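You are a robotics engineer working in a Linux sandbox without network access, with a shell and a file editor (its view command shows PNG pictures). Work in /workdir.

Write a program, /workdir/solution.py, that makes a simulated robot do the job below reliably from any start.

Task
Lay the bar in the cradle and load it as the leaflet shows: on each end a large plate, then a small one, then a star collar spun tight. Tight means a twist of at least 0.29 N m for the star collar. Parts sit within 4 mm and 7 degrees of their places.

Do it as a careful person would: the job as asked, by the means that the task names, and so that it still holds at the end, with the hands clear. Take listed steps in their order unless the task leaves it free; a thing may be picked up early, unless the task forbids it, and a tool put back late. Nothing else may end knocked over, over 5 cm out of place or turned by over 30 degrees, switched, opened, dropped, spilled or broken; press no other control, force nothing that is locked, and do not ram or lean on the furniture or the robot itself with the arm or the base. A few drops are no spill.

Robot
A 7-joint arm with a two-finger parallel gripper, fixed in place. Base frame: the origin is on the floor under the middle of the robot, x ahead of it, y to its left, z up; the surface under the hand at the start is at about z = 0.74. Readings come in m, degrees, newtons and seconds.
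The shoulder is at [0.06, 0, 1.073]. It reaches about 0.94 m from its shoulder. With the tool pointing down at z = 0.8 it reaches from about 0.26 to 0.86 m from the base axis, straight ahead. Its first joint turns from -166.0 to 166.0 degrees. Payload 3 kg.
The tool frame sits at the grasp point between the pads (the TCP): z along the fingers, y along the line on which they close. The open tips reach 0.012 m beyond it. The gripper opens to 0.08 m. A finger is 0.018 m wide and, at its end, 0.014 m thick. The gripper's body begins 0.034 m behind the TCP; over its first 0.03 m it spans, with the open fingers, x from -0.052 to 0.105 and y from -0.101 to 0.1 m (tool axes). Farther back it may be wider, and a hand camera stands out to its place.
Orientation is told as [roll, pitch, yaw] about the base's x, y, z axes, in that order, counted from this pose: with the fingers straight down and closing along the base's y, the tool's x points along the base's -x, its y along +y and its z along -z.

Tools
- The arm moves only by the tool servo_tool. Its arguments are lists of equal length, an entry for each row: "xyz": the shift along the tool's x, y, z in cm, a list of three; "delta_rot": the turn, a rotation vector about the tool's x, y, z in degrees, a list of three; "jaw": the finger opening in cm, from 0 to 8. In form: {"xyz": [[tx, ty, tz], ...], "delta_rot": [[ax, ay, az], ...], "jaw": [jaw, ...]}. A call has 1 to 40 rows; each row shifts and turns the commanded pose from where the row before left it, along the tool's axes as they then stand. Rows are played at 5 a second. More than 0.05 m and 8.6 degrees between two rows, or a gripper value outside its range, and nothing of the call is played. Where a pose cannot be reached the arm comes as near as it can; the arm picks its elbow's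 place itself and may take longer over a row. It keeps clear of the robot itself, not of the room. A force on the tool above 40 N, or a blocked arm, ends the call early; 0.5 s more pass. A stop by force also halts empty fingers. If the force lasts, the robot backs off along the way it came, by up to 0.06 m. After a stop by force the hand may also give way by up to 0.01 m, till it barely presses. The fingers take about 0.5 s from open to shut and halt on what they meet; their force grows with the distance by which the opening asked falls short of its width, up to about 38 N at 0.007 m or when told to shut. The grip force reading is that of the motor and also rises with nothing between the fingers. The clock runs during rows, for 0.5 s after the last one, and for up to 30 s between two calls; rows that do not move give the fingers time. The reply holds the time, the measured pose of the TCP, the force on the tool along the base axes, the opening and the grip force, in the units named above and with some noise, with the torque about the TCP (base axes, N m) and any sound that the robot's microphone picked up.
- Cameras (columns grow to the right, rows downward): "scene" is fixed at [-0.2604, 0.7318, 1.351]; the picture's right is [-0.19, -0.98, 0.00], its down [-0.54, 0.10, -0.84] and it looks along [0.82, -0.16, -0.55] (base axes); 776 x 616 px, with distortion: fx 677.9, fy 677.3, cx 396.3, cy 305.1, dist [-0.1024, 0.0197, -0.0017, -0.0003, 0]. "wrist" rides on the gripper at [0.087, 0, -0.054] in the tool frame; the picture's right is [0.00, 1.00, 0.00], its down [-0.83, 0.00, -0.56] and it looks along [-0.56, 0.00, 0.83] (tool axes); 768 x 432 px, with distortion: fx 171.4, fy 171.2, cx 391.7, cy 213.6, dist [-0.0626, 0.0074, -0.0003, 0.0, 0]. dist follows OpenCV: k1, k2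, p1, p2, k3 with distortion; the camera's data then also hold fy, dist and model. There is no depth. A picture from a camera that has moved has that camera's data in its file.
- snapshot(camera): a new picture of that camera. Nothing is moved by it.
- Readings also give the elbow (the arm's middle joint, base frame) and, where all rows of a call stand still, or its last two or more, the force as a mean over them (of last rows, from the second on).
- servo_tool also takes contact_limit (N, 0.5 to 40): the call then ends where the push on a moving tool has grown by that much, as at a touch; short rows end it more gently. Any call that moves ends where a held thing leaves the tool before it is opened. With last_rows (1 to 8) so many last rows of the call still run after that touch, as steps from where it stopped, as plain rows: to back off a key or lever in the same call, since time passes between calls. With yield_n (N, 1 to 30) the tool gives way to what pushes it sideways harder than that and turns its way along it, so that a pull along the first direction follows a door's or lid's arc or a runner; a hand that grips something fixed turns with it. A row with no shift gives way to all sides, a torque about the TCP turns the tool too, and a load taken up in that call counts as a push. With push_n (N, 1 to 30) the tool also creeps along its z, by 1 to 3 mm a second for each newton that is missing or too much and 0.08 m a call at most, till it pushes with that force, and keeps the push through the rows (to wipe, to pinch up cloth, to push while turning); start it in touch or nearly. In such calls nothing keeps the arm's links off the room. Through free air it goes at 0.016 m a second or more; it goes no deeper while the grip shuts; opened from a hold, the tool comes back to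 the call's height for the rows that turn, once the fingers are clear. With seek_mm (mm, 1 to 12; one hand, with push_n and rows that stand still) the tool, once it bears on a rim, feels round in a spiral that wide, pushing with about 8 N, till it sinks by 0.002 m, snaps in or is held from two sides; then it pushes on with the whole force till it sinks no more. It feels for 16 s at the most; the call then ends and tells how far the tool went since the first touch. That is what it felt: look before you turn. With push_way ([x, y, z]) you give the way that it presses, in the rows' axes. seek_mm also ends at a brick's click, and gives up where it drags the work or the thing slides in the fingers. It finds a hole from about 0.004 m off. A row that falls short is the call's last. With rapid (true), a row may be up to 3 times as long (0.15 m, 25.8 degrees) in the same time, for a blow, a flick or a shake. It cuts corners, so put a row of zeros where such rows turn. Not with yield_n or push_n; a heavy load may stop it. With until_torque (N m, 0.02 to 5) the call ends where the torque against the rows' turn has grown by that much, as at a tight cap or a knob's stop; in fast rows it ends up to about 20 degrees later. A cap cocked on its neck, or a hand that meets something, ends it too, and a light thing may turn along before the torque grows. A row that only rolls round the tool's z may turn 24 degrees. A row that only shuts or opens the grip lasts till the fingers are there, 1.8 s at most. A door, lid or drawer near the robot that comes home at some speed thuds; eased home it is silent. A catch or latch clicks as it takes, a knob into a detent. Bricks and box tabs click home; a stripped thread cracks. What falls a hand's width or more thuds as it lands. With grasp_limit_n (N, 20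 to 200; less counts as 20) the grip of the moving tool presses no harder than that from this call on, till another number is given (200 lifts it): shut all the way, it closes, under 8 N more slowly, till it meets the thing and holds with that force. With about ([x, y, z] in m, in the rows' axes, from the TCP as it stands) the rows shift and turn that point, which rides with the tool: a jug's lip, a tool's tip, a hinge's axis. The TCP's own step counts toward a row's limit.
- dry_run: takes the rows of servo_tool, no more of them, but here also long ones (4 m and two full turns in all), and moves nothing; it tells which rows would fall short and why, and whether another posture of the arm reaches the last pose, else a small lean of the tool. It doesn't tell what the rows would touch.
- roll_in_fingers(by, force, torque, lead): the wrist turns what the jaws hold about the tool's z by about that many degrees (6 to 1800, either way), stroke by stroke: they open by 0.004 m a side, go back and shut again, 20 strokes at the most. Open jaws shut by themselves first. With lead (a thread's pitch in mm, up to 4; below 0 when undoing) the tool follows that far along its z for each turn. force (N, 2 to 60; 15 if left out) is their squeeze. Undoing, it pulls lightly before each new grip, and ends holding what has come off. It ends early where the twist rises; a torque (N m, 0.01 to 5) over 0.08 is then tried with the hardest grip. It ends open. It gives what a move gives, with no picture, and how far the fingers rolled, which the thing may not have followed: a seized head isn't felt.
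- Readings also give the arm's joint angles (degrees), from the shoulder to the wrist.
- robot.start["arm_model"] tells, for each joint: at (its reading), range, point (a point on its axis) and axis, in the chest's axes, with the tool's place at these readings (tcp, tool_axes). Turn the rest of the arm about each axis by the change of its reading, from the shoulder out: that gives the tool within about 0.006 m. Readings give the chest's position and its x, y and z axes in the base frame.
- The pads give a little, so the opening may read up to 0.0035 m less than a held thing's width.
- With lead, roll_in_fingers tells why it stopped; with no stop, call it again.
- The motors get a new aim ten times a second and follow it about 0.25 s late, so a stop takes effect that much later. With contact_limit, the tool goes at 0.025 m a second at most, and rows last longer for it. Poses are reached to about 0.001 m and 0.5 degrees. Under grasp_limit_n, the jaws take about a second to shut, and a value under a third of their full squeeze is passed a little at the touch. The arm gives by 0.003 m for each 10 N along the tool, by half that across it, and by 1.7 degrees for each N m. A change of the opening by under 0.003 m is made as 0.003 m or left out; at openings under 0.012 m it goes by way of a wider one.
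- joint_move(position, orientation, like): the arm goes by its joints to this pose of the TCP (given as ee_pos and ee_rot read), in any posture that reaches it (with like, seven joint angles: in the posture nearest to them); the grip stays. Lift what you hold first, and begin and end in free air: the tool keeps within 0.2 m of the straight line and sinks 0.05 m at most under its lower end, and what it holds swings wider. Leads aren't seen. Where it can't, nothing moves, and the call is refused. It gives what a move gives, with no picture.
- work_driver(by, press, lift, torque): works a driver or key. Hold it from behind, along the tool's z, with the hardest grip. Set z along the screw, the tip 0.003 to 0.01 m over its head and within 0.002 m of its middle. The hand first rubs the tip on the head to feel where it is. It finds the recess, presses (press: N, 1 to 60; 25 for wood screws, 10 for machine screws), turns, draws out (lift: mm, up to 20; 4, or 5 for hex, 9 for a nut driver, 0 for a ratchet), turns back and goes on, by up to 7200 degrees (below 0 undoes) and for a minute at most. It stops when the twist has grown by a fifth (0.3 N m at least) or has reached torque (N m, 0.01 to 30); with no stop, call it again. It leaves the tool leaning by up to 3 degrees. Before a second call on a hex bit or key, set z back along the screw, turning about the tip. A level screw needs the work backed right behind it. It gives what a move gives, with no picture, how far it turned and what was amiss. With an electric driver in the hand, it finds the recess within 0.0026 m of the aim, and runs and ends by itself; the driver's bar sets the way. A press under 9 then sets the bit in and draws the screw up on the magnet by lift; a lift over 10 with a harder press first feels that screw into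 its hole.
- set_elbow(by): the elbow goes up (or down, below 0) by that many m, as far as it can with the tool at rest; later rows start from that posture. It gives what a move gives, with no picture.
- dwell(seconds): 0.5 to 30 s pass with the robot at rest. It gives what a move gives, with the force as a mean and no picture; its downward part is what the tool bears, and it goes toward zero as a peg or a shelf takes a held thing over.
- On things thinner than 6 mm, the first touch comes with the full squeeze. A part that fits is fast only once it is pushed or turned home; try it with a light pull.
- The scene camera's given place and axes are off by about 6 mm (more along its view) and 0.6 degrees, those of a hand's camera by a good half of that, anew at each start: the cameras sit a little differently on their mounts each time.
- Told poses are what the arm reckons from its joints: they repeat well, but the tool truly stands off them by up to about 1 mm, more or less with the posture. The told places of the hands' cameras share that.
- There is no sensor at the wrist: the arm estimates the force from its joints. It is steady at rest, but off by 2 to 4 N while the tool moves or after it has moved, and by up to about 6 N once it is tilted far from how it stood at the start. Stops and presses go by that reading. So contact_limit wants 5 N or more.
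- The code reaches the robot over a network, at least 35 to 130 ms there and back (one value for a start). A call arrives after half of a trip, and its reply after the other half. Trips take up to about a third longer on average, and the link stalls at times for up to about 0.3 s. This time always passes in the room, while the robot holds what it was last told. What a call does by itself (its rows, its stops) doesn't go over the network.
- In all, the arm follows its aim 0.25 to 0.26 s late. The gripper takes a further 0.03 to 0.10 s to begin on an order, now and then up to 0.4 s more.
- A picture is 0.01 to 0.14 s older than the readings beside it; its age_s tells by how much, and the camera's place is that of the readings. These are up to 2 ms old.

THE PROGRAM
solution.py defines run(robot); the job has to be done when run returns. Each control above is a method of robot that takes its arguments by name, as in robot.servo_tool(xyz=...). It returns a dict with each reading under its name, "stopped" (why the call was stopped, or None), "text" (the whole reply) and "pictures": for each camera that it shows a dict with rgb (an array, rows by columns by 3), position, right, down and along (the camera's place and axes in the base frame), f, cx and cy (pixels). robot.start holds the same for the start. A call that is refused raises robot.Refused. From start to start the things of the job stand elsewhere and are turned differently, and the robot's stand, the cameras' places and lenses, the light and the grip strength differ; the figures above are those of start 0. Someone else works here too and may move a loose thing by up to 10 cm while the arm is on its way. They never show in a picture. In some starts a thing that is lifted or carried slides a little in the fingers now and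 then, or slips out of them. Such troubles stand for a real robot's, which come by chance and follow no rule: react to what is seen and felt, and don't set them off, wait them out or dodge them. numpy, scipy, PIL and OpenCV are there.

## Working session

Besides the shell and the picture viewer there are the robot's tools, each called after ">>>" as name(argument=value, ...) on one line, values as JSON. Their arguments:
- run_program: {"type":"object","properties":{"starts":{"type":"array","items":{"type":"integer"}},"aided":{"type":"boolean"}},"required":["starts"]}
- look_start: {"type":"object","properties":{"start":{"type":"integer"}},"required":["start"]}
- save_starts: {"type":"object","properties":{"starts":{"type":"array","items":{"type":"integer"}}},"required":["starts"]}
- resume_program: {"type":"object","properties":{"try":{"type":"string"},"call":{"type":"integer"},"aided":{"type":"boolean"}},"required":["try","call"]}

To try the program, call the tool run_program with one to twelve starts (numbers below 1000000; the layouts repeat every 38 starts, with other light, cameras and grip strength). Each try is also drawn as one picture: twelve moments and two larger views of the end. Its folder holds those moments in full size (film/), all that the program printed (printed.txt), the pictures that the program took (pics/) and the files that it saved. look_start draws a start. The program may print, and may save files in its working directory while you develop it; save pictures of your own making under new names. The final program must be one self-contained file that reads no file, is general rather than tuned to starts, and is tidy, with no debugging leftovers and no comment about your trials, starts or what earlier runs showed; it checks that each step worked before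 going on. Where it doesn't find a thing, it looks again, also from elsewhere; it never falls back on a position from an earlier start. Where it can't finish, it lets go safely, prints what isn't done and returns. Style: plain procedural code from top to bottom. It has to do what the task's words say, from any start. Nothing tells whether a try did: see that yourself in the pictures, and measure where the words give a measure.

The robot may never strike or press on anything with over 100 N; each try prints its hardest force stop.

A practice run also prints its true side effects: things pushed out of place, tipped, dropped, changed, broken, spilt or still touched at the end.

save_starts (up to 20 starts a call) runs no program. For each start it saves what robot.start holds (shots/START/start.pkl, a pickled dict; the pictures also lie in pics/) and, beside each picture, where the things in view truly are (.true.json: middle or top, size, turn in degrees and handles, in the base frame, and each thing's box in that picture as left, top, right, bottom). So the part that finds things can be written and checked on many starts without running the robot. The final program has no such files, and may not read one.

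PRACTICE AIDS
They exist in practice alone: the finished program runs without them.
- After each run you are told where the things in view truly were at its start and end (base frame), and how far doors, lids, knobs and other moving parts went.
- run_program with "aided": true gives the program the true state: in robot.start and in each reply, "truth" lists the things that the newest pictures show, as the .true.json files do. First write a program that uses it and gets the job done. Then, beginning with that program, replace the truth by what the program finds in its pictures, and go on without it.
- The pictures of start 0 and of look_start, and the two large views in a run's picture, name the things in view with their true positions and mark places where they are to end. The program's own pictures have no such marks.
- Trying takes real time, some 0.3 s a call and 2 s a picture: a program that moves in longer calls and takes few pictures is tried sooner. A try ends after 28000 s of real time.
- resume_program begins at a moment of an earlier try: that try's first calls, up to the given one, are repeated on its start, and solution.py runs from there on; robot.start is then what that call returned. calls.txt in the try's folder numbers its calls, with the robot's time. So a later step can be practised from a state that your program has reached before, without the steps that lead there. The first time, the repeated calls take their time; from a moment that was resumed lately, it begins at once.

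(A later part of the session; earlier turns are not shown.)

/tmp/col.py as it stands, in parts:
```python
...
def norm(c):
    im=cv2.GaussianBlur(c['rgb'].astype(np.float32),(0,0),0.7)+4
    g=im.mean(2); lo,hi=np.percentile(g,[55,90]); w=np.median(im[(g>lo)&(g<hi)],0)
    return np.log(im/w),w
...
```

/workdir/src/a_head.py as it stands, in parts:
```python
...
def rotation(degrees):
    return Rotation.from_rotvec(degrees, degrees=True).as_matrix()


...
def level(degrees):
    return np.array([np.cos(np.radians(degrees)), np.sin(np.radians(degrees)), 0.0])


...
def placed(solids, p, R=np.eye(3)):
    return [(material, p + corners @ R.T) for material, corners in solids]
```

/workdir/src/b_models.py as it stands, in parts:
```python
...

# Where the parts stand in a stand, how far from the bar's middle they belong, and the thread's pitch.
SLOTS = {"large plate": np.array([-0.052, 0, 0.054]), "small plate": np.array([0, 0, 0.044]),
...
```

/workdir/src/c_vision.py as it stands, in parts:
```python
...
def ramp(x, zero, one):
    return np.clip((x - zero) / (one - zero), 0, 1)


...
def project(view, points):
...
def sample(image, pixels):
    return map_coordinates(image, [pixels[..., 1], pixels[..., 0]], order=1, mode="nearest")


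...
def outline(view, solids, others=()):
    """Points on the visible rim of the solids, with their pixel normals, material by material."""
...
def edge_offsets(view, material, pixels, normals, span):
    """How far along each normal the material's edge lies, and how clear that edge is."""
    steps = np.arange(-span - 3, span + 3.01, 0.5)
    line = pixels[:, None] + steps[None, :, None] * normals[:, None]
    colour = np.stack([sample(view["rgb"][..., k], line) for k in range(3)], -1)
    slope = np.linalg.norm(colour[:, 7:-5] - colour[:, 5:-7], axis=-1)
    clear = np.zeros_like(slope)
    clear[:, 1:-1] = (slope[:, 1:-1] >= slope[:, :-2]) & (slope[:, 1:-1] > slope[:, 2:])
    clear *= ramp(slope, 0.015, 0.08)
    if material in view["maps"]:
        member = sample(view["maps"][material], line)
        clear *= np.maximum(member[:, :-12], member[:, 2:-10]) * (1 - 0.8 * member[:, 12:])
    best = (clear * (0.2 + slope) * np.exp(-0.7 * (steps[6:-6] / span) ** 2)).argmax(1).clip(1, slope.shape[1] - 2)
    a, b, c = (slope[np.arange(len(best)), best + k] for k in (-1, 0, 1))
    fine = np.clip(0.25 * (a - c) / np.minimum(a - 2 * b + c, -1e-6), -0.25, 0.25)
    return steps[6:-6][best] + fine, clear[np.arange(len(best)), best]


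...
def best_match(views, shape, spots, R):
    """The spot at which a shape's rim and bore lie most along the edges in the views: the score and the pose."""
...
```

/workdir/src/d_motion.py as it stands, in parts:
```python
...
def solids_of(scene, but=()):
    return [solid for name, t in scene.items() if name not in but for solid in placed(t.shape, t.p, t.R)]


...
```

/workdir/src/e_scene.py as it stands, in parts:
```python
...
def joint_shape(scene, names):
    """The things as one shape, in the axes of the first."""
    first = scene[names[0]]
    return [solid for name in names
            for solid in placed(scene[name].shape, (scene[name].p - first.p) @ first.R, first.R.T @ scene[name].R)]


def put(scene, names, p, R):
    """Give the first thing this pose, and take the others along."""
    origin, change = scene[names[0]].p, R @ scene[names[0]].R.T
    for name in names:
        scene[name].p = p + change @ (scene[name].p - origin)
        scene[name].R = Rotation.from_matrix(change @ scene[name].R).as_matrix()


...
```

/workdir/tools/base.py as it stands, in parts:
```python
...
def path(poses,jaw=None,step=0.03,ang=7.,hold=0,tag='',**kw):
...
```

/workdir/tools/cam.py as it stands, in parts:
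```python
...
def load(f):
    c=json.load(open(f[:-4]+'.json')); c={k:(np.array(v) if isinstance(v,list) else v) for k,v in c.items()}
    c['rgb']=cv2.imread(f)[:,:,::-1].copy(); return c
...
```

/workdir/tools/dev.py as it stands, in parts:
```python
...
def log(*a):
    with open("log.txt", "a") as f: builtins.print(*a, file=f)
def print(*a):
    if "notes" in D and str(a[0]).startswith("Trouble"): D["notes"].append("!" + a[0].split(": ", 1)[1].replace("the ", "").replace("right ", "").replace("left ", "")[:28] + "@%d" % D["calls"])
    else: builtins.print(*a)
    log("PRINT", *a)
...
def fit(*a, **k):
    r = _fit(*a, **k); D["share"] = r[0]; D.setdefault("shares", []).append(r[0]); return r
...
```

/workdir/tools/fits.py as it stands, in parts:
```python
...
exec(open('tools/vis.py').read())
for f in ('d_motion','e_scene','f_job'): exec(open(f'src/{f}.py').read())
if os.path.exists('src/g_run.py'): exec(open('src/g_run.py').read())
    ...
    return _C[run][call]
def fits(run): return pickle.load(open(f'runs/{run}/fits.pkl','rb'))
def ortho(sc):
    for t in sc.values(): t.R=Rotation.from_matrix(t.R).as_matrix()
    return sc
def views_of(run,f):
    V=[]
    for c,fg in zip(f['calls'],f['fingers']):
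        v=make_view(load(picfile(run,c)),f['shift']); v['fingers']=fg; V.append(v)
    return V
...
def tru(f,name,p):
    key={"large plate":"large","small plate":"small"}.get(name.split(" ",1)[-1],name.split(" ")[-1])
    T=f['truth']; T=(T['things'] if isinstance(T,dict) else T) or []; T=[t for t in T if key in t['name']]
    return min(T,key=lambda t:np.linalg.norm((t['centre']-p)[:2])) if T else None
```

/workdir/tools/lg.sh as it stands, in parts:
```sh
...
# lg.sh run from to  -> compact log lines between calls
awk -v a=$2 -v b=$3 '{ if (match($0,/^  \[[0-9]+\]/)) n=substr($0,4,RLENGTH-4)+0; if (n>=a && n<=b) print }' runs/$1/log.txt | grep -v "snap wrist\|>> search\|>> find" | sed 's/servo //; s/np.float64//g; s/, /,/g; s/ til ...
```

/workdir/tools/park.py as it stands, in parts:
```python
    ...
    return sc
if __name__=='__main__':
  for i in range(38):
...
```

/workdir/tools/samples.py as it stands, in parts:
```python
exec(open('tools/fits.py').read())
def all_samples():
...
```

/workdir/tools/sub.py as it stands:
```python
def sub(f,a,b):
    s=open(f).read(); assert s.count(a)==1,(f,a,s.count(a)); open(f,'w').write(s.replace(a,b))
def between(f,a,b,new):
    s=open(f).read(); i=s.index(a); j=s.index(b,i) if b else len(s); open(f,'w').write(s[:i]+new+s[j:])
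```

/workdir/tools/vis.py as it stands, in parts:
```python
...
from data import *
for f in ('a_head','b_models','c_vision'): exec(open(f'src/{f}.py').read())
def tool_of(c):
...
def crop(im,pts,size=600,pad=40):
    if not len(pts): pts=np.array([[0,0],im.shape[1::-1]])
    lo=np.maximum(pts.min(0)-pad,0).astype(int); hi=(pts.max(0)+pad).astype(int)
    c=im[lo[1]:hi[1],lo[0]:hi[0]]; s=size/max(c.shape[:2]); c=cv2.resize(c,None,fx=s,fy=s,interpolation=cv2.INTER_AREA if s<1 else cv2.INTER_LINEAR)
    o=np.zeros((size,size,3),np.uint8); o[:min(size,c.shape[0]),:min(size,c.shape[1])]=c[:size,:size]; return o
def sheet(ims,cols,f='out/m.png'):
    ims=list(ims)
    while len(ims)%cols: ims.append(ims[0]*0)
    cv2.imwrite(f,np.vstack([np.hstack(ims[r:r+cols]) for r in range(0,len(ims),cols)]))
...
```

```bash
cd /workdir && cat > tools/shares.py <<'EOF'
import sys,glob,pickle,re,collections
import numpy as np
for r in sorted(sum((glob.glob(f'runs/{p}_*') for p in sys.argv[1:]),[])):
    m=collections.defaultdict(list)
    for l in open(r+'/log.txt'):
        a=re.match(r'MEASURE#\d+ (\w+) ([\d./]+) moved \S+ (?:right |left )?(cradle|bar|stand|large|small|collar)',l)
        if a: m[a[3]].append(max(map(float,a[2].split('/'))))
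    f=[re.findall(r'\(([\d.]+)\)',l)[:2] for l in open(r+'/log.txt') if l.startswith('<< find')][:3]
    print(r[5:].ljust(13),' '.join('%s %.2f/%.2f'%(k[:3],min(m[k]),np.median(m[k])) for k in ('cradle','bar','stand','large','small','collar') if m[k]),'|',' '.join('/'.join(x) for x in f))
EOF
python tools/shares.py 036 038
```

```text
036_start0    cra 0.38/0.65 bar 0.53/0.56 sta 0.79/0.84 lar 0.77/0.88 sma 0.56/0.89 col 0.97/0.97 | 0.7 0.56 0.65/0.5
036_start1    cra 0.40/0.58 bar 0.59/0.61 sta 0.74/0.82 lar 0.56/0.77 sma 0.60/0.81 col 0.33/0.74 | 0.86 0.44 0.8/0.64
036_start10   cra 0.53/0.69 bar 0.58/0.63 sta 0.72/0.88 lar 0.60/0.81 sma 0.62/0.90 col 0.54/0.79 | 0.93 0.72 0.78/0.72
036_start13   cra 0.66/0.91 bar 0.49/0.56 sta 0.86/0.86 lar 0.92/0.92 | 0.76 0.67/0.37 0.78/0.7
036_start14   cra 0.52/0.69 bar 0.56/0.61 sta 0.83/0.90 lar 0.61/0.84 sma 0.61/0.94 col 0.42/0.73 | 0.72 0.61/0.39 0.79/0.63
036_start19   cra 0.38/0.65 bar 0.52/0.54 sta 0.65/0.80 lar 0.49/0.77 sma 0.56/0.91 col 0.30/0.66 | 0.87 0.59 0.72/0.63
036_start20   cra 0.52/0.73 bar 0.54/0.63 sta 0.78/0.82 lar 0.65/0.81 sma 0.59/0.84 col 0.54/0.77 | 0.64 0.55/0.42 0.69/0.67
036_start26   cra 0.51/0.67 bar 0.63/0.64 sta 0.87/0.90 lar 0.66/0.79 sma 0.58/0.90 col 0.48/0.65 | 0.94 0.46/0.42 0.86/0.73
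036_start3    cra 0.59/0.94 bar 0.48/0.58 sta 0.81/0.83 lar 0.77/0.93 | 0.92 0.73 0.77/0.64
036_start31   cra 0.46/0.63 bar 0.62/0.72 sta 0.66/0.90 lar 0.58/0.79 sma 0.50/0.91 col 0.36/0.77 | 0.89 0.73/0.35 0.76/0.58
036_start35   cra 0.55/0.66 bar 0.49/0.64 sta 0.81/0.92 lar 0.64/0.85 sma 0.61/0.95 col 0.52/0.71 | 0.9 0.84/0.36 0.82/0.57
036_start8    cra 0.50/0.67 bar 0.61/0.62 sta 0.74/0.85 lar 0.54/0.87 sma 0.60/0.94 col 0.55/0.81 | 0.56 0.63/0.38 0.73/0.67
038_start0    cra 0.33/0.60 bar 0.20/0.46 sta 0.77/0.80 lar 0.53/0.78 sma 0.57/0.88 col 0.50/0.69 | 0.69 0.36 0.65/0.52
038_start12   cra 0.50/0.68 bar 0.54/0.61 sta 0.68/0.84 lar 0.57/0.79 sma 0.54/0.91 col 0.42/0.65 | 0.72 0.68 0.8/0.78
038_start13   cra 0.67/0.86 bar 0.59/0.62 sta 0.77/0.86 lar 0.82/0.90 sma 0.77/0.91 | 0.78 0.66/0.37 0.76/0.68
038_start15   cra 0.49/0.68 bar 0.58/0.65 sta 0.79/0.90 lar 0.60/0.82 sma 0.55/0.93 col 0.56/0.79 | 0.94 0.78 0.74/0.72
038_start16   cra 0.42/0.62 bar 0.57/0.58 sta 0.62/0.80 lar 0.55/0.73 sma 0.58/0.86 col 0.26/0.63 | 0.82 0.61 0.75/0.59
038_start18   cra 0.38/0.61 bar 0.46/0.55 sta 0.70/0.81 lar 0.52/0.78 sma 0.58/0.89 col 0.35/0.57 | 0.67 0.56 0.71/0.7
038_start2    cra 0.06/0.57 bar 0.25/0.34 sta 0.59/0.80 lar 0.55/0.73 sma 0.60/0.85 col 0.28/0.71 | 0.8  0.7/0.68
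038_start21   cra 0.55/0.69 bar 0.61/0.70 sta 0.63/0.92 lar 0.64/0.79 sma 0.58/0.93 col 0.44/0.76 | 0.94 0.78/0.44 0.79/0.67
038_start23   cra 0.46/0.61 bar 0.61/0.63 sta 0.61/0.78 lar 0.55/0.73 sma 0.47/0.88 col 0.46/0.69 | 0.69 0.62 0.66/0.57
038_start25   cra 0.47/0.64 bar 0.56/0.58 sta 0.74/0.79 lar 0.57/0.74 sma 0.59/0.91 col 0.32/0.65 | 0.89 0.63 0.82/0.69
038_start3    cra 0.43/0.67 bar 0.47/0.59 sta 0.80/0.90 lar 0.51/0.80 sma 0.61/0.93 col 0.47/0.77 | 0.91 0.72 0.78/0.62
038_start30    | 0.79  0.67/0.54
```

```bash
cd /workdir && cat > /tmp/a.py <<'EOF'
exec(open('tools/fits.py').read())
def diag(run,k,size=520):
    f=fits(run)[k]; sc=ortho(pickle.loads(f['after'])); v=views_of(run,f)[0]
    own=[s for n in f['names'] for s in placed(sc[n].shape,sc[n].p,sc[n].R)]; oth=solids_of(sc,but=[*f['names'],'leaflet'])
    S=6; im=cv2.resize(v['picture']['rgb'][:,:,::-1],None,fx=S,fy=S,interpolation=cv2.INTER_CUBIC); im=cv2.convertScaleAbs(im,alpha=200/np.percentile(im,85)); P=[]
    for m,pts,n in outline(v,own,oth):
        px=project(v,pts); off,cl=edge_offsets(v,m,px,n,2)
        for u,o,c in zip(px,off,cl):
            cv2.circle(im,tuple(np.round((u+.5)*S-.5).astype(int)),3,(0,255,0) if c>.25 and abs(o)<1 else (255,0,0) if c>.25 else (0,0,255),-1); P.append((u+.5)*S)
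    o=crop(im,np.array(P),size); cv2.putText(o,'%s #%d %.2f'%(run,k,f['share']),(5,size-8),0,.6,(0,255,255),2); return o
if __name__=='__main__':
    F=fits('038_start2'); ks=[i for i,f in enumerate(F) if f['names'][0]=='bar'][:2]; print(ks,[F[k]['share'] for k in ks])
    F0=fits('038_start0'); k0=sorted(range(len(F0)),key=lambda k:F0[k]['share'])[:2]
    sheet([diag('038_start2',47),diag('038_start2',49),diag('038_start2',31),diag('038_start2',ks[0])]+[diag('038_start0',k) for k in k0],3,'/tmp/a.png')
EOF
cp /tmp/a.py tools/diag.py; python /tmp/a.py
```

```text
[10, 11] [np.float64(0.33663366336633666), np.float64(0.25)]
```

View /tmp/a.png

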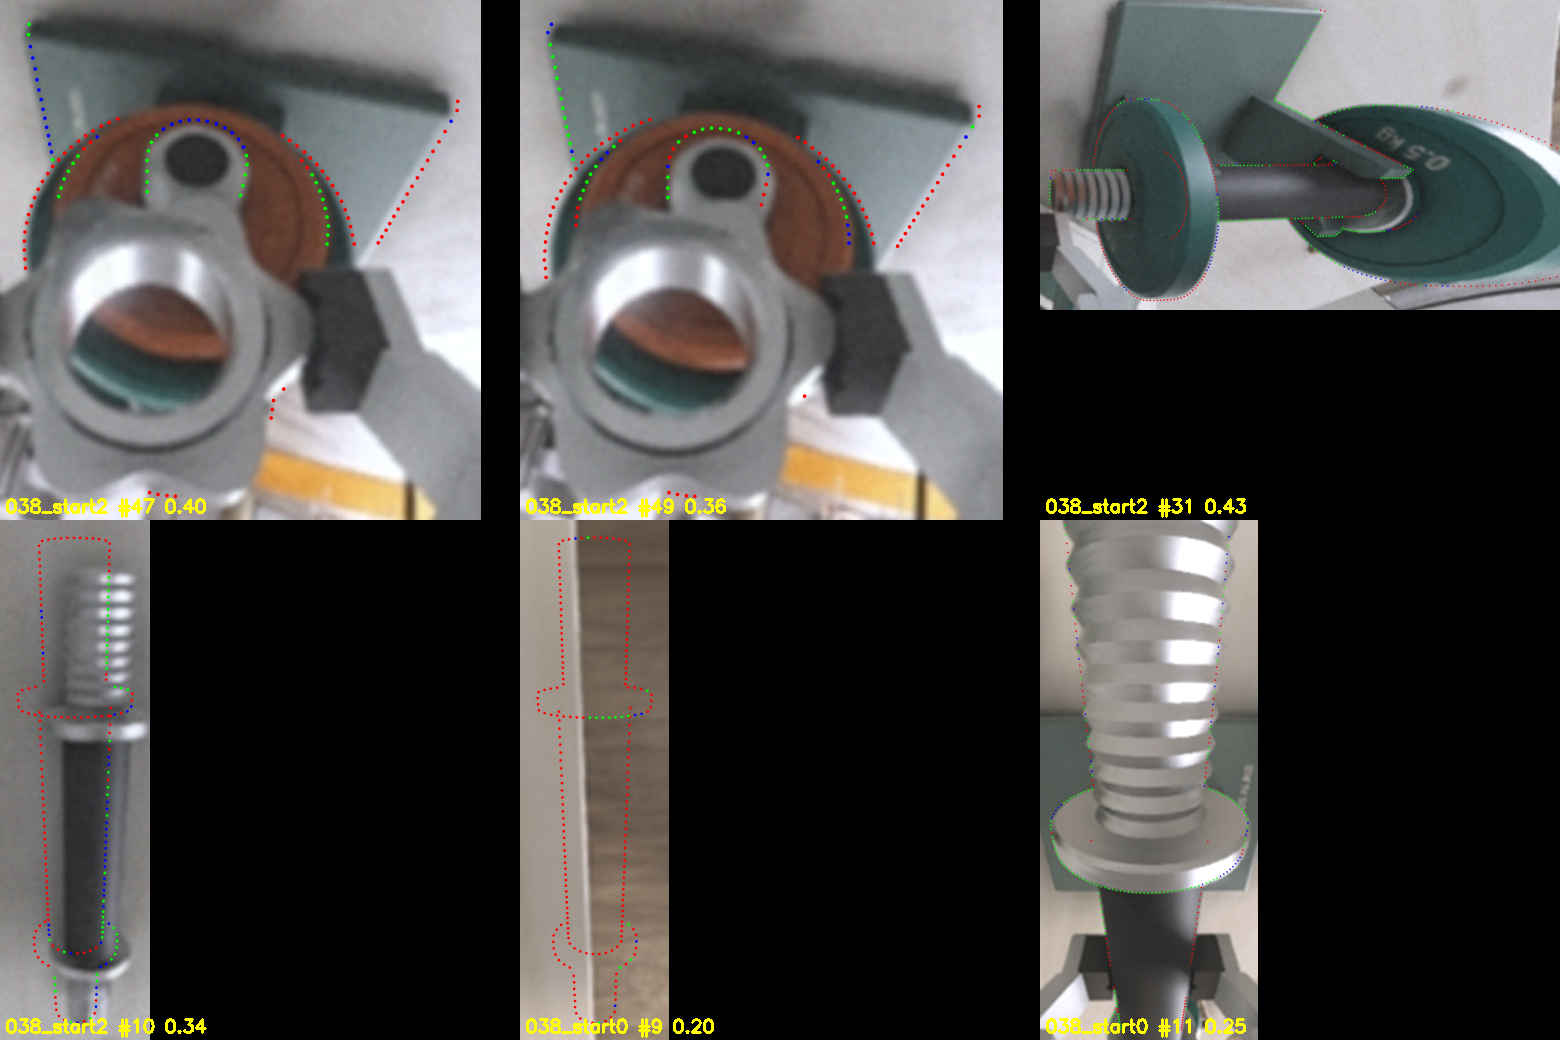

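```bash
cd /workdir && for r in 038_start2 038_start0; do echo $r; grep -n "PRINT\|POSE\|CHOOSE\|>> load_plate\|MEASURE\|>> look_round\|<< find \|<< search\|    cradle\|    bar" runs/$r/log.txt | sed 's/np.float64//g; s/ tilt [0-9]*//g; s/, /,/g' | cut -c1-170 | awk '/load_plate/{exit} {print}' | grep -v "CHOOSE cradle\|moved 0\.[0-9] cradle" | head -42; done
```

```text
038_start2
3:<< search [((0.32),[0.394,0.596,0.74],40),((0.18),[0.442,0.758,0.74],130),((0.17),[0.544,0.644,0.74],50),((0.14),[0.1,0.698,0.74],100),((0.14),[0.766,0.71,0.74],130)]
4:>> look_round call 0
13:<< search [((0.7),[0.384,0.592,0.74],30),((0.23),[0.468,0.688,0.74],120)]
14:<< find [((0.8),[0.387,0.591,0.74],34)]
17:<< search [((0.46),[0.208,0.554,0.762],140),((0.36),[0.562,0.68,0.762],140),((0.2),[0.316,0.938,0.762],90),((0.17),[0.268,0.314,0.762],110),((0.16),[0.724,0.704,0.762]
18:<< find []
21:<< search [((0.58),[0.562,0.452,0.794],-50),((0.58),[0.052,0.74,0.794],90)]
22:<< find [((0.7),[0.056,0.741,0.794],95),((0.68),[0.561,0.455,0.794],-54)]
23:>> look_round call 6
32:<< search [((0.67),[0.384,0.592,0.74],30)]
33:<< find [((0.86),[0.387,0.592,0.74],34)]
36:<< search [((0.51),[0.22,0.554,0.762],140),((0.41),[0.574,0.662,0.762],130),((0.36),[0.454,0.848,0.762],110),((0.19),[0.304,0.332,0.762],140),((0.16),[0.214,0.332,0.76
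37:<< find [((0.45),[0.221,0.551,0.762],138)]
40:<< search [((0.65),[0.058,0.74,0.794],90),((0.56),[0.556,0.452,0.794],-50)]
41:<< find [((0.8),[0.057,0.74,0.794],95),((0.65),[0.56,0.455,0.794],-55)]
42:    cradle err ax 1.6 lat -1.2 z 0.0 yaw -0.7
43:    bar err ax -8.3 lat -8.5 z -0.0 yaw 0.1
60:<< search [((0.81),[0.357,0.634,0.74],44),((0.2),[0.507,0.688,0.74],14),((0.2),[0.435,0.544,0.74],44)]
61:<< find [((0.84),[0.357,0.634,0.74],41)]
68:<< search [((0.85),[0.327,0.67,0.74],41),((0.29),[0.375,0.796,0.74],1)]
69:<< find [((0.81),[0.327,0.669,0.74],39)]
81:MEASURE#3 True 0.84 moved 1.4 cradle err ax 1.3 lat 0.7 z 0.0 yaw 0.4
93:MEASURE#5 True 0.85 moved 1.8 cradle err ax 1.5 lat 1.3 z 0.0 yaw 0.6
105:MEASURE#7 True 0.81 moved 1.4 cradle err ax 1.2 lat 0.8 z 0.0 yaw 1.0
117:MEASURE#9 True 0.75 moved 1.2 cradle err ax 1.6 lat 0.3 z 0.0 yaw 0.6
119:CHOOSE bar None cost 0 hand 10.4 fingers 12.0 stretch 0.212 roll 64 lean 0
122:MEASURE#10 False 0.34 moved 0.0 bar err ax -8.3 lat -8.5 z -0.0 yaw 0.1
125:<< search [((0.87),[0.209,0.557,0.762],138),((0.41),[0.305,0.593,0.762],168),((0.4),[0.233,0.419,0.762],138)]
126:<< find [((0.41),[0.238,0.418,0.762],134)]
127:CHOOSE bar None cost 0 hand 58.0 fingers 12.0 stretch 0.327 roll 67 lean 0
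130:MEASURE#11 False 0.25 moved 0.0 bar err ax -115.2 lat 70.1 z -0.0 yaw -4.3
133:<< search [((0.39),[0.244,0.551,0.762],154),((0.21),[0.25,0.323,0.762],134),((0.05),[0.34,0.455,0.762],164)]
134:<< find []
135:>> look_round call 56
144:<< search [((0.6),[0.206,0.549,0.762],134),((0.26),[0.086,0.555,0.762],124),((0.25),[0.362,0.267,0.762],154),((0.16),[0.2,0.261,0.762],114)]
145:<< find [((0.64),[0.21,0.549,0.762],137)]
146:CHOOSE bar None cost 0 hand 18.6 fingers 12.0 stretch 0.217 roll 63 lean 0
149:MEASURE#12 True 0.58 moved 1.6 bar err ax -0.4 lat -0.5 z -0.0 yaw 0.1
158:MEASURE#13 True 0.26/0.33/0.29 moved 5.6 bar err ax 1.2 lat 0.3 z -5.1 yaw -0.5
159:MEASURE#14 True 0.83 moved 1.5 cradle err ax 0.2 lat -0.1 z 0.0 yaw -0.3
167:MEASURE#15 True 0.64 moved 2.3 cradle err ax -0.3 lat 0.4 z 0.0 yaw -0.3; bar err ax -0.1 lat -0.6 z -0.5 yaw -0.3
038_start0
3:<< search [((0.61),[0.52,0.632,0.74],20),((0.24),[0.634,0.716,0.74],150),((0.14),[0.706,0.452,0.74],0),((0.1),[0.832,0.356,0.74],0),((0.08),[0.394,0.77,0.74],170)]
4:>> look_round call 0
13:<< search [((0.55),[0.51,0.628,0.74],20),((0.26),[0.618,0.712,0.74],80)]
14:<< find [((0.69),[0.511,0.627,0.74],24)]
17:<< search [((0.59),[0.412,0.536,0.762],130),((0.3),[0.316,0.308,0.762],150),((0.26),[0.508,0.29,0.762],120),((0.19),[0.328,0.386,0.762],130),((0.16),[0.238,0.41,0.762]
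18:<< find [((0.36),[0.415,0.537,0.762],131)]
21:<< search [((0.63),[0.73,0.41,0.794],-60),((0.47),[0.334,0.716,0.794],170)]
22:<< find [((0.65),[0.734,0.41,0.794],-62),((0.52),[0.33,0.717,0.794],172)]
23:>> look_round call 6
32:<< search [((0.62),[0.51,0.628,0.74],20),((0.21),[0.594,0.73,0.74],120)]
33:<< find [((0.69),[0.511,0.63,0.74],23)]
36:<< search [((0.61),[0.418,0.536,0.762],130),((0.37),[0.748,0.656,0.762],140),((0.26),[0.334,0.392,0.762],40),((0.2),[0.532,0.554,0.762],20),((0.12),[0.22,0.8,0.762],70
37:<< find [((0.45),[0.416,0.538,0.762],130)]
40:<< search [((0.67),[0.736,0.41,0.794],-60),((0.54),[0.334,0.716,0.794],170)]
41:<< find [((0.65),[0.333,0.717,0.794],168),((0.6),[0.738,0.411,0.794],-61)]
42:    cradle err ax -1.3 lat -1.0 z 0.0 yaw -0.6
43:    bar err ax -0.3 lat -5.3 z 0.0 yaw -3.1
57:MEASURE#0 True 0.91 moved 1.9 cradle err ax 0.6 lat -0.7 z 0.0 yaw 0.5
65:MEASURE#1 True 0.95 moved 1.0 cradle err ax 0.9 lat -0.1 z 0.0 yaw 1.0
77:MEASURE#3 True 0.93 moved 1.5 cradle err ax 0.9 lat -0.6 z 0.0 yaw 0.9
89:MEASURE#5 True 0.90 moved 1.5 cradle err ax 1.4 lat 0.2 z 0.0 yaw 0.5
101:MEASURE#7 True 0.92 moved 1.1 cradle err ax 1.1 lat 0.3 z 0.0 yaw -0.0
103:CHOOSE bar None cost 0 hand 9.6 fingers 9.8 stretch 0.141 roll 73 lean 0
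106:MEASURE#8 False 0.37 moved 0.0 bar err ax -0.3 lat -5.3 z 0.0 yaw -3.1
109:<< search [((0.78),[0.417,0.539,0.762],130),((0.32),[0.411,0.389,0.762],140)]
110:<< find [((0.41),[0.41,0.389,0.762],134),((0.37),[0.416,0.538,0.762],130)]
111:CHOOSE bar None cost 0 hand 58.0 fingers 12.0 stretch 0.261 roll 86 lean 0
114:MEASURE#9 False 0.20 moved 0.0 bar err ax -104.7 lat 102.4 z 0.0 yaw 0.8
117:<< search [((0.48),[0.447,0.539,0.762],154),((0.22),[0.345,0.257,0.762],74)]
118:<< find []
119:>> look_round call 52
128:<< search [((0.72),[0.409,0.531,0.762],134),((0.31),[0.193,0.531,0.762],114),((0.3),[0.535,0.195,0.762],164),((0.15),[0.271,0.219,0.762],94)]
129:<< find [((0.69),[0.41,0.531,0.762],133)]
130:CHOOSE bar None cost 0 hand 8.3 fingers 12.0 stretch 0.151 roll 76 lean 0
133:MEASURE#10 True 0.60 moved 4.3 bar err ax -0.9 lat 0.3 z 0.0 yaw -0.0
142:MEASURE#11 True 0.55/0.37/0.25 moved 2.8 bar err ax 1.1 lat 0.7 z -1.0 yaw 0.9
151:MEASURE#13 True 0.58 moved 1.6 cradle err ax 2.2 lat -0.2 z 0.0 yaw 0.1; bar err ax 0.9 lat 0.2 z -0.5 yaw 0.1
```

```bash
cd /workdir && ls runs | grep "^03[4-8]" | tr '\n' ' '; cat > /tmp/a.py <<'EOF'
exec(open('tools/fits.py').read())
import collections
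from multiprocessing import Pool
def one(run):
    out=[]
    try: F=fits(run)
    except Exception: return out
    for f in F[::3]+[f for f in F if f['names'][0]=='bar']:
        if f['share']<0.45 or len(f['calls'])!=1: continue
        sc=ortho(pickle.loads(f['after'])); v=views_of(run,f)[0]
        own=[s for n in f['names'] for s in placed(sc[n].shape,sc[n].p,sc[n].R)]; oth=solids_of(sc,but=[*f['names'],'leaflet'])
        L=np.log(cv2.GaussianBlur(v['rgb'],(0,0),0.67)); C=np.dstack([L[...,0]-L[...,1],L[...,2]-L[...,1],L[...,1]])
        for m,pts,n in outline(v,own,oth):
            if not len(pts): continue
            px=project(v,pts)
            out.append((run,m,np.stack([np.stack([sample(C[...,k],px+d*n) for k in range(3)],-1) for d in (-3,-2,2,3)],1)))
    return out
if __name__=='__main__':
    runs=[os.path.basename(r) for r in sorted(glob.glob('runs/03[678]_*'))]
    R=sum(Pool(2).map(one,runs),[]); pickle.dump(R,open('/tmp/prof.pkl','wb'))
    for m in ('teal','orange','green','black','wood','chrome'):
        A=np.vstack([a for r,mm,a in R if mm==m])
        print(m,len(A))
        for j,nm in ((0,'in '),(3,'out')):
            print('  ',nm,' | '.join(' '.join('%5.2f'%x for x in np.percentile(A[:,j,k],[5,20,50,80,95])) for k in range(3)))
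EOF
time python /tmp/a.py
```

```text
034_start1 034_start11 034_start17 034_start20 034_start3 034_start30 034_start4 034_start5 034_start6 034_start7 034_start8 034_start9 035_start12 035_start13 035_start14 035_start15 035_start19 035_start21 036_start0 036_start1 036_start10 036_start13 036_start14 036_start19 036_start20 036_start26 036_start3 036_start31 036_start35 036_start8 037_start12 037_start15 037_start21 037_start22 037_start24 037_start27 037_start28 037_start29 038_start0 038_start12 038_start13 038_start15 038_start16 038_start18 038_start2 038_start21 038_start23 038_start25 038_start3 038_start30 teal 35665
   in  -0.53 -0.47 -0.39 -0.26 -0.12 | -0.05 -0.03 -0.02 -0.00  0.02 | -1.05 -0.77 -0.60 -0.44 -0.27
   out -0.16 -0.13 -0.01  0.01  0.13 | -0.18 -0.04 -0.02 -0.00  0.01 | -1.18 -0.80 -0.45 -0.07  0.09
orange 19374
   in  -0.51  0.30  0.45  0.50  0.53 | -0.41 -0.35 -0.28 -0.15 -0.01 | -1.07 -0.94 -0.75 -0.60 -0.42
   out -0.28 -0.13  0.00  0.05  0.19 | -0.19 -0.08 -0.04 -0.03 -0.01 | -1.37 -1.18 -0.78 -0.33 -0.16
green 28112
   in  -0.17 -0.14 -0.13 -0.11 -0.09 | -0.05 -0.03 -0.02 -0.00  0.01 | -1.06 -0.79 -0.62 -0.49 -0.34
   out -0.35 -0.03 -0.00  0.01  0.02 | -0.06 -0.04 -0.02 -0.01  0.01 | -1.25 -0.67 -0.32 -0.10  0.02
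black 18453
   in  -0.06 -0.05 -0.03 -0.02 -0.01 | -0.01  0.01  0.02  0.04  0.07 | -1.34 -1.24 -1.13 -0.78 -0.40
   out -0.15 -0.13 -0.10 -0.01  0.01 | -0.04 -0.03 -0.01  0.00  0.02 | -1.29 -1.12 -0.80 -0.50 -0.16
wood 3811
   in   0.03  0.11  0.14  0.16  0.18 | -0.25 -0.22 -0.19 -0.14 -0.05 | -1.08 -0.96 -0.81 -0.63 -0.36
   out  0.00  0.01  0.02  0.03  0.04 | -0.07 -0.05 -0.04 -0.03 -0.02 | -0.60 -0.50 -0.38 -0.25 -0.10
chrome 31498
   in  -0.46 -0.05 -0.02  0.00  0.09 | -0.06 -0.02 -0.00  0.02  0.05 | -0.94 -0.62 -0.35 -0.17  0.11
   out -0.48 -0.11  0.00  0.02  0.28 | -0.17 -0.04 -0.02 -0.00  0.01 | -1.25 -0.93 -0.48 -0.21 -0.00
real	0m36.744s
user	1m6.783s
sys	0m1.420s
```

```bash
cd /workdir && cp -r src /tmp/src_038 && cat > tools/bench.py <<'EOF'
# bench.py <srcdir> <tag> [runs glob] : refit recorded measures from disturbed guesses; also from wrong places
import sys,os
os.environ['OMP_NUM_THREADS']=os.environ['OPENBLAS_NUM_THREADS']='1'
exec(open('tools/fits.py').read())
cv2.setNumThreads(1)
for f_ in ('a_head','b_models','c_vision','d_motion','e_scene'): exec(open(f'{sys.argv[1]}/{f_}.py').read())
import zlib,collections
from multiprocessing import Pool
def kind(f):
    n=f['names'][0].split(' ',1)[-1]; sc=pickle.loads(f['before']); on=sc[f['names'][0]].on
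    if n=='cradle': return 'cradle%d'%min(len(f['names'])-1,2)+('c' if any(t.on=='hand' and 'collar' in k for k,t in sc.items()) else '')
    if n=='stand': return n
    return n[:5]+'-'+('stack' if len(f['names'])==3 else {'hand':'hand','cradle':'bar',None:'table'}.get(on,'slot'))
def perr(f,p):
    t=tru(f,f['names'][0],p)
    if t is None: return np.full(3,np.nan)
    d=(p-t['centre'])*1e3
    if f['names'][0].endswith(('cradle','stand')): d[2]=0
    return d
def one(run):
    out=[]; F=fits(run); seen=collections.Counter()
    for k,f in enumerate(F):
        kd=kind(f); seen[kd]+=1
        if len(f['calls'])!=1 or (seen[kd]-1)%({'cradle2':6,'colla-bar':4,'colla-stack':3,'stand':3,'cradle0':3}.get(kd,2 if kd[:3] not in('bar',) and kd!='cradle2c' and kd!='colla-hand' else 1)): continue
        sc=ortho(pickle.loads(f['after'])); names=f['names']; first=sc[names[0]]
        e0=perr(f,first.p)
        if not np.linalg.norm(e0)<15: continue
        if np.linalg.norm(e0)>4 and (kd.endswith('table') or kd[:5] in('cradl','stand')):
            t=tru(f,names[0],first.p); put(sc,names,first.p-e0/1e3*[1,1,0],first.R)
        V=views_of(run,f); rng=np.random.default_rng(zlib.crc32(f'{run}{k}'.encode()))
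        shape=joint_shape(sc,names); oth=solids_of(sc,but=[*names,'leaflet']); kw={a:b for a,b in f['k'].items() if a in('spans','axes')}
        fr=kw.get('axes',first.R); fd=np.array(f['freedom'],float)
        d=rng.uniform(-1,1,6)*fd*1.3
        s,p,R=fit(V,shape,first.p+fr@d[:3]/1e3,rotation(fr@d[3:])@first.R,fd,oth,**kw)
        rec=dict(run=run,k=k,kind=kd,s=s,e=perr(f,p),e0=e0,dp=1e3*np.linalg.norm(p-first.p),neg=None,m=best_match(V,shape,p[None],R)[0])
        if kd.endswith('table') or kd[:5] in('cradl','stand'):
            off=level(rng.uniform(0,360))*rng.uniform(0.02,0.1)
            s,p,R=fit(V,shape,first.p+off,first.R,fd,oth,**kw)
            if np.linalg.norm(p-first.p)>0.006: rec['neg']=s; rec['negm']=best_match(V,shape,p[None],R)[0]; rec['off']=off
        out.append(rec)
    return out
def report(R):
    for kd in sorted({r['kind'] for r in R}):
        A=[r for r in R if r['kind']==kd]; e=np.array([np.linalg.norm(r['e']) for r in A]); N=[r for r in A if r['neg'] is not None]
        pc=lambda x,q:' '.join('%.2f'%v for v in np.percentile(x,q))
        print(kd.ljust(12),'%3d'%len(A),'err',pc(e,[50,90,100]),'>4:%2d'%(e>4).sum(),'| s',pc([r['s'] for r in A],[0,3,50]),'m',pc([r['m'] for r in A],[0,3,50]),
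              *(('| neg s',pc([r['neg'] for r in N],[50,95,100]),'m',pc([r['negm'] for r in N],[50,95,100])) if N else ()))
if __name__=='__main__':
    runs=[os.path.basename(r) for g in (sys.argv[3:] or ['036','038']) for r in sorted(glob.glob(f'runs/{g}*')) if os.path.exists(r+'/fits.pkl')]
    R=sum(Pool(2).map(one,runs,1),[]); pickle.dump(R,open(f'/tmp/bench_{sys.argv[2]}.pkl','wb')); report(R)
EOF
time python tools/bench.py /tmp/src_038 old 036 038
```

```text
bar-hand      23 err 1.48 3.04 7.11 >4: 2 | s 0.34 0.37 0.56 m 0.30 0.35 0.57
bar-table     25 err 0.93 2.46 5.80 >4: 2 | s 0.35 0.36 0.63 m 0.31 0.34 0.57 | neg s 0.10 0.24 0.27 m 0.09 0.30 0.33
colla-bar     48 err 1.72 3.87 8.53 >4: 4 | s 0.29 0.40 0.60 m 0.12 0.16 0.41
colla-hand    51 err 1.44 2.26 3.01 >4: 0 | s 0.49 0.53 0.81 m 0.33 0.39 0.56
colla-slot    20 err 0.91 2.01 2.75 >4: 0 | s 0.49 0.55 0.95 m 0.32 0.33 0.45
colla-table    1 err 1.04 1.04 1.04 >4: 0 | s 0.53 0.53 0.53 m 0.40 0.40 0.40 | neg s 0.16 0.16 0.16 m -0.07 -0.07 -0.07
cradle0       47 err 1.14 2.10 4.30 >4: 1 | s 0.66 0.73 0.91 m 0.31 0.37 0.74 | neg s 0.01 0.14 0.46 m 0.00 0.15 0.30
cradle1       23 err 1.52 2.24 3.11 >4: 0 | s 0.47 0.48 0.65 m 0.61 0.61 0.63 | neg s 0.09 0.33 0.38 m 0.06 0.24 0.25
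cradle2       90 err 1.45 2.92 3.56 >4: 0 | s 0.34 0.47 0.66 m 0.55 0.58 0.67 | neg s 0.06 0.19 0.36 m 0.02 0.23 0.31
cradle2c      51 err 1.88 3.45 7.19 >4: 4 | s 0.12 0.24 0.56 m 0.19 0.49 0.60 | neg s 0.04 0.24 0.36 m 0.03 0.28 0.36
large-bar     22 err 1.11 1.43 1.75 >4: 0 | s 0.78 0.78 0.90 m 0.64 0.65 0.69
large-hand    22 err 1.22 1.68 2.10 >4: 0 | s 0.82 0.82 0.87 m 0.67 0.70 0.75
large-slot    23 err 1.60 2.45 3.69 >4: 0 | s 0.61 0.65 0.90 m 0.71 0.72 0.76
large-stack   60 err 1.48 2.11 2.87 >4: 0 | s 0.52 0.55 0.67 m 0.52 0.55 0.63
small-bar     40 err 1.04 1.51 2.11 >4: 0 | s 0.70 0.74 0.94 m 0.64 0.66 0.71
small-hand    20 err 1.29 2.17 2.43 >4: 0 | s 0.83 0.83 0.90 m 0.70 0.70 0.77
small-slot    21 err 1.11 2.00 2.33 >4: 0 | s 0.80 0.80 0.94 m 0.69 0.69 0.73
small-table    3 err 2.00 2.08 2.09 >4: 0 | s 0.71 0.72 0.96 m 0.77 0.77 0.78 | neg s 0.02 0.04 0.04 m -0.01 0.10 0.11
stand         43 err 1.13 1.71 2.43 >4: 0 | s 0.73 0.76 0.85 m 0.64 0.66 0.73 | neg s 0.05 0.36 0.46 m 0.03 0.32 0.41
real	1m25.385s
user	2m46.014s
sys	0m0.953s
```

```bash
cd /workdir && cat > /tmp/ed.py <<'EOF'
exec(open('tools/sub.py').read())
f='src/c_vision.py'
sub(f,'''    clear *= ramp(slope, 0.015, 0.08)
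    if material in view["maps"]:
        member = sample(view["maps"][material], line)
        clear *= np.maximum(member[:, :-12], member[:, 2:-10]) * (1 - 0.8 * member[:, 12:])
''','''    clear *= ramp(slope / colour[:, 6:-6].mean(-1), 0.025, 0.12)
    if material in TRAITS:
        weights, least, drop = TRAITS[material]
        trait = np.log(colour) @ weights
        inside = np.maximum(trait[:, :-12], trait[:, 2:-10])
        clear *= ramp(inside, 0.5 * least, least) * (0.15 + 0.85 * ramp(inside - trait[:, 12:], 0.2 * drop, drop))
''')
sub('src/b_models.py','''# Where the parts stand''','''# What sets a material apart: a mix of the logarithms of red, green and blue, its least value, its fall at an edge.
TRAITS = {"teal": ((-1, 1, 0), 0.28, 0.2), "orange": ((1, -1, 0), 0.34, 0.2), "green": ((-1, 1, 0), 0.09, 0.08),
          "black": ((0, -1, 0), 0.8, 0.25), "wood": ((0, 1, -1), 0.14, 0.09)}

# Where the parts stand''')
EOF
python /tmp/ed.py; python tools/bench.py src new 036 038
```

```text
bar-hand      23 err 1.46 3.02 7.11 >4: 2 | s 0.33 0.34 0.56 m 0.30 0.35 0.58
bar-table     25 err 0.81 1.78 5.75 >4: 2 | s 0.35 0.37 0.66 m 0.31 0.33 0.57 | neg s 0.09 0.24 0.29 m 0.07 0.27 0.31
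colla-bar     48 err 1.66 3.41 8.54 >4: 3 | s 0.29 0.40 0.59 m 0.12 0.19 0.42
colla-hand    51 err 1.48 2.23 2.99 >4: 0 | s 0.48 0.53 0.79 m 0.32 0.38 0.55
colla-slot    20 err 0.92 2.02 2.75 >4: 0 | s 0.46 0.50 0.95 m 0.33 0.34 0.45
colla-table    1 err 1.04 1.04 1.04 >4: 0 | s 0.53 0.53 0.53 m 0.40 0.40 0.40 | neg s 0.30 0.30 0.30 m -0.05 -0.05 -0.05
cradle0       47 err 1.15 2.09 3.93 >4: 0 | s 0.72 0.79 0.92 m 0.30 0.37 0.74 | neg s 0.02 0.16 0.46 m 0.00 0.15 0.30
cradle1       23 err 1.53 2.50 3.11 >4: 0 | s 0.34 0.43 0.62 m 0.37 0.53 0.63 | neg s 0.10 0.29 0.38 m 0.06 0.21 0.24
cradle2       90 err 1.55 2.90 3.52 >4: 0 | s 0.40 0.46 0.64 m 0.55 0.59 0.67 | neg s 0.08 0.20 0.28 m 0.02 0.18 0.24
cradle2c      51 err 1.84 3.46 7.25 >4: 4 | s 0.12 0.33 0.58 m 0.20 0.49 0.60 | neg s 0.04 0.31 0.36 m 0.03 0.29 0.36
large-bar     22 err 1.12 1.43 1.75 >4: 0 | s 0.79 0.80 0.91 m 0.64 0.65 0.69
large-hand    22 err 1.21 1.68 2.10 >4: 0 | s 0.86 0.87 0.90 m 0.68 0.70 0.75
large-slot    23 err 1.30 2.17 2.53 >4: 0 | s 0.66 0.67 0.91 m 0.73 0.74 0.77
large-stack   60 err 1.47 2.12 2.56 >4: 0 | s 0.52 0.56 0.70 m 0.52 0.56 0.63
small-bar     40 err 1.04 1.51 2.11 >4: 0 | s 0.70 0.74 0.94 m 0.64 0.66 0.71
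small-hand    20 err 1.21 2.12 2.37 >4: 0 | s 0.87 0.87 0.94 m 0.72 0.72 0.77
small-slot    21 err 1.09 2.03 2.33 >4: 0 | s 0.78 0.80 0.94 m 0.69 0.69 0.73
small-table    3 err 2.00 2.04 2.05 >4: 0 | s 0.76 0.77 0.96 m 0.78 0.78 0.78 | neg s 0.04 0.05 0.05 m 0.01 0.09 0.09
stand         43 err 1.16 1.74 2.43 >4: 0 | s 0.75 0.77 0.86 m 0.64 0.65 0.73 | neg s 0.07 0.37 0.54 m 0.04 0.33 0.39
```

```bash
cd /workdir && cat > tools/worst.py <<'EOF'
import pickle,sys,numpy as np
R=pickle.load(open(f'/tmp/bench_{sys.argv[1]}.pkl','rb'))
for kd in sys.argv[2:]:
    A=[r for r in R if r['kind']==kd]
    for r in sorted(A,key=lambda r:-np.linalg.norm(r['e']))[:3]+sorted(A,key=lambda r:r['s']+r['m'])[:2]:
        print(kd,r['run'],r['k'],'s %.2f m %.2f'%(r['s'],r['m']),r['e'].round(1),r['e0'].round(1))
EOF
python tools/worst.py new bar-table bar-hand cradle2c colla-bar cradle1 cradle0
```

```text
bar-table 036_start19 4 s 0.37 m 0.31 [ 4.2  3.9 -0. ] [-0.4  0.5 -0. ]
bar-table 038_start3 10 s 0.35 m 0.34 [ 2.2  4.4 -0. ] [ 0.8  0.4 -0. ]
bar-table 036_start8 2 s 0.73 m 0.57 [ 1.4 -1.2  0. ] [ 1.4 -1.2  0. ]
bar-table 036_start19 4 s 0.37 m 0.31 [ 4.2  3.9 -0. ] [-0.4  0.5 -0. ]
bar-table 038_start3 10 s 0.35 m 0.34 [ 2.2  4.4 -0. ] [ 0.8  0.4 -0. ]
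bar-hand 038_start2 13 s 0.34 m 0.30 [-2.5  0.1 -6.6] [-1.2 -0.1 -5.1]
bar-hand 036_start0 3 s 0.33 m 0.45 [-4.8  1.4 -0.9] [-1.1  0.  -0.2]
bar-hand 038_start15 3 s 0.43 m 0.38 [ 2.1 -2.3  0.5] [-0.8  0.8  0.9]
bar-hand 038_start2 13 s 0.34 m 0.30 [-2.5  0.1 -6.6] [-1.2 -0.1 -5.1]
bar-hand 036_start0 3 s 0.33 m 0.45 [-4.8  1.4 -0.9] [-1.1  0.  -0.2]
cradle2c 038_start16 41 s 0.12 m 0.20 [-2.9 -6.6  0. ] [-0.2  4.2  0. ]
cradle2c 038_start2 62 s 0.31 m 0.45 [4.6 0.9 0. ] [ 2.2 -0.2  0. ]
cradle2c 036_start1 37 s 0.55 m 0.63 [0.9 4.1 0. ] [0.5 2.9 0. ]
cradle2c 038_start16 41 s 0.12 m 0.20 [-2.9 -6.6  0. ] [-0.2  4.2  0. ]
cradle2c 038_start2 62 s 0.31 m 0.45 [4.6 0.9 0. ] [ 2.2 -0.2  0. ]
colla-bar 038_start18 71 s 0.40 m 0.12 [-7.1  4.7 -0.5] [-1.8  1.2 -0.5]
colla-bar 038_start16 43 s 0.50 m 0.20 [-4.4  3.  -0.5] [ 0.3  1.2 -0.5]
colla-bar 036_start10 43 s 0.47 m 0.22 [-4.7  1.5 -0.5] [-0.1 -0.1 -0.5]
colla-bar 038_start18 71 s 0.40 m 0.12 [-7.1  4.7 -0.5] [-1.8  1.2 -0.5]
colla-bar 038_start2 109 s 0.29 m 0.30 [-1.  -0.  -0.5] [-1.4  0.  -0.5]
cradle1 036_start1 5 s 0.52 m 0.62 [-1.6  2.7  0. ] [-1.6  2.7  0. ]
cradle1 036_start31 3 s 0.34 m 0.37 [0.4 2.7 0. ] [-1.8  1.2  0. ]
cradle1 038_start16 9 s 0.48 m 0.61 [-1.7  1.9  0. ] [-1.8  1.9  0. ]
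cradle1 036_start31 3 s 0.34 m 0.37 [0.4 2.7 0. ] [-1.8  1.2  0. ]
cradle1 038_start16 9 s 0.48 m 0.61 [-1.7  1.9  0. ] [-1.8  1.9  0. ]
cradle0 038_start16 8 s 0.72 m 0.46 [-1.4  3.6  0. ] [-0.9  3.2  0. ]
cradle0 036_start35 2 s 0.94 m 0.42 [-1.3  2.1  0. ] [-1.   1.8  0. ]
cradle0 038_start12 8 s 1.00 m 0.55 [1.2 2.  0. ] [0.9 2.2 0. ]
cradle0 036_start3 8 s 0.78 m 0.30 [0.2 1.6 0. ] [0.7 1.1 0. ]
cradle0 038_start16 8 s 0.72 m 0.46 [-1.4  3.6  0. ] [-0.9  3.2  0. ]
```

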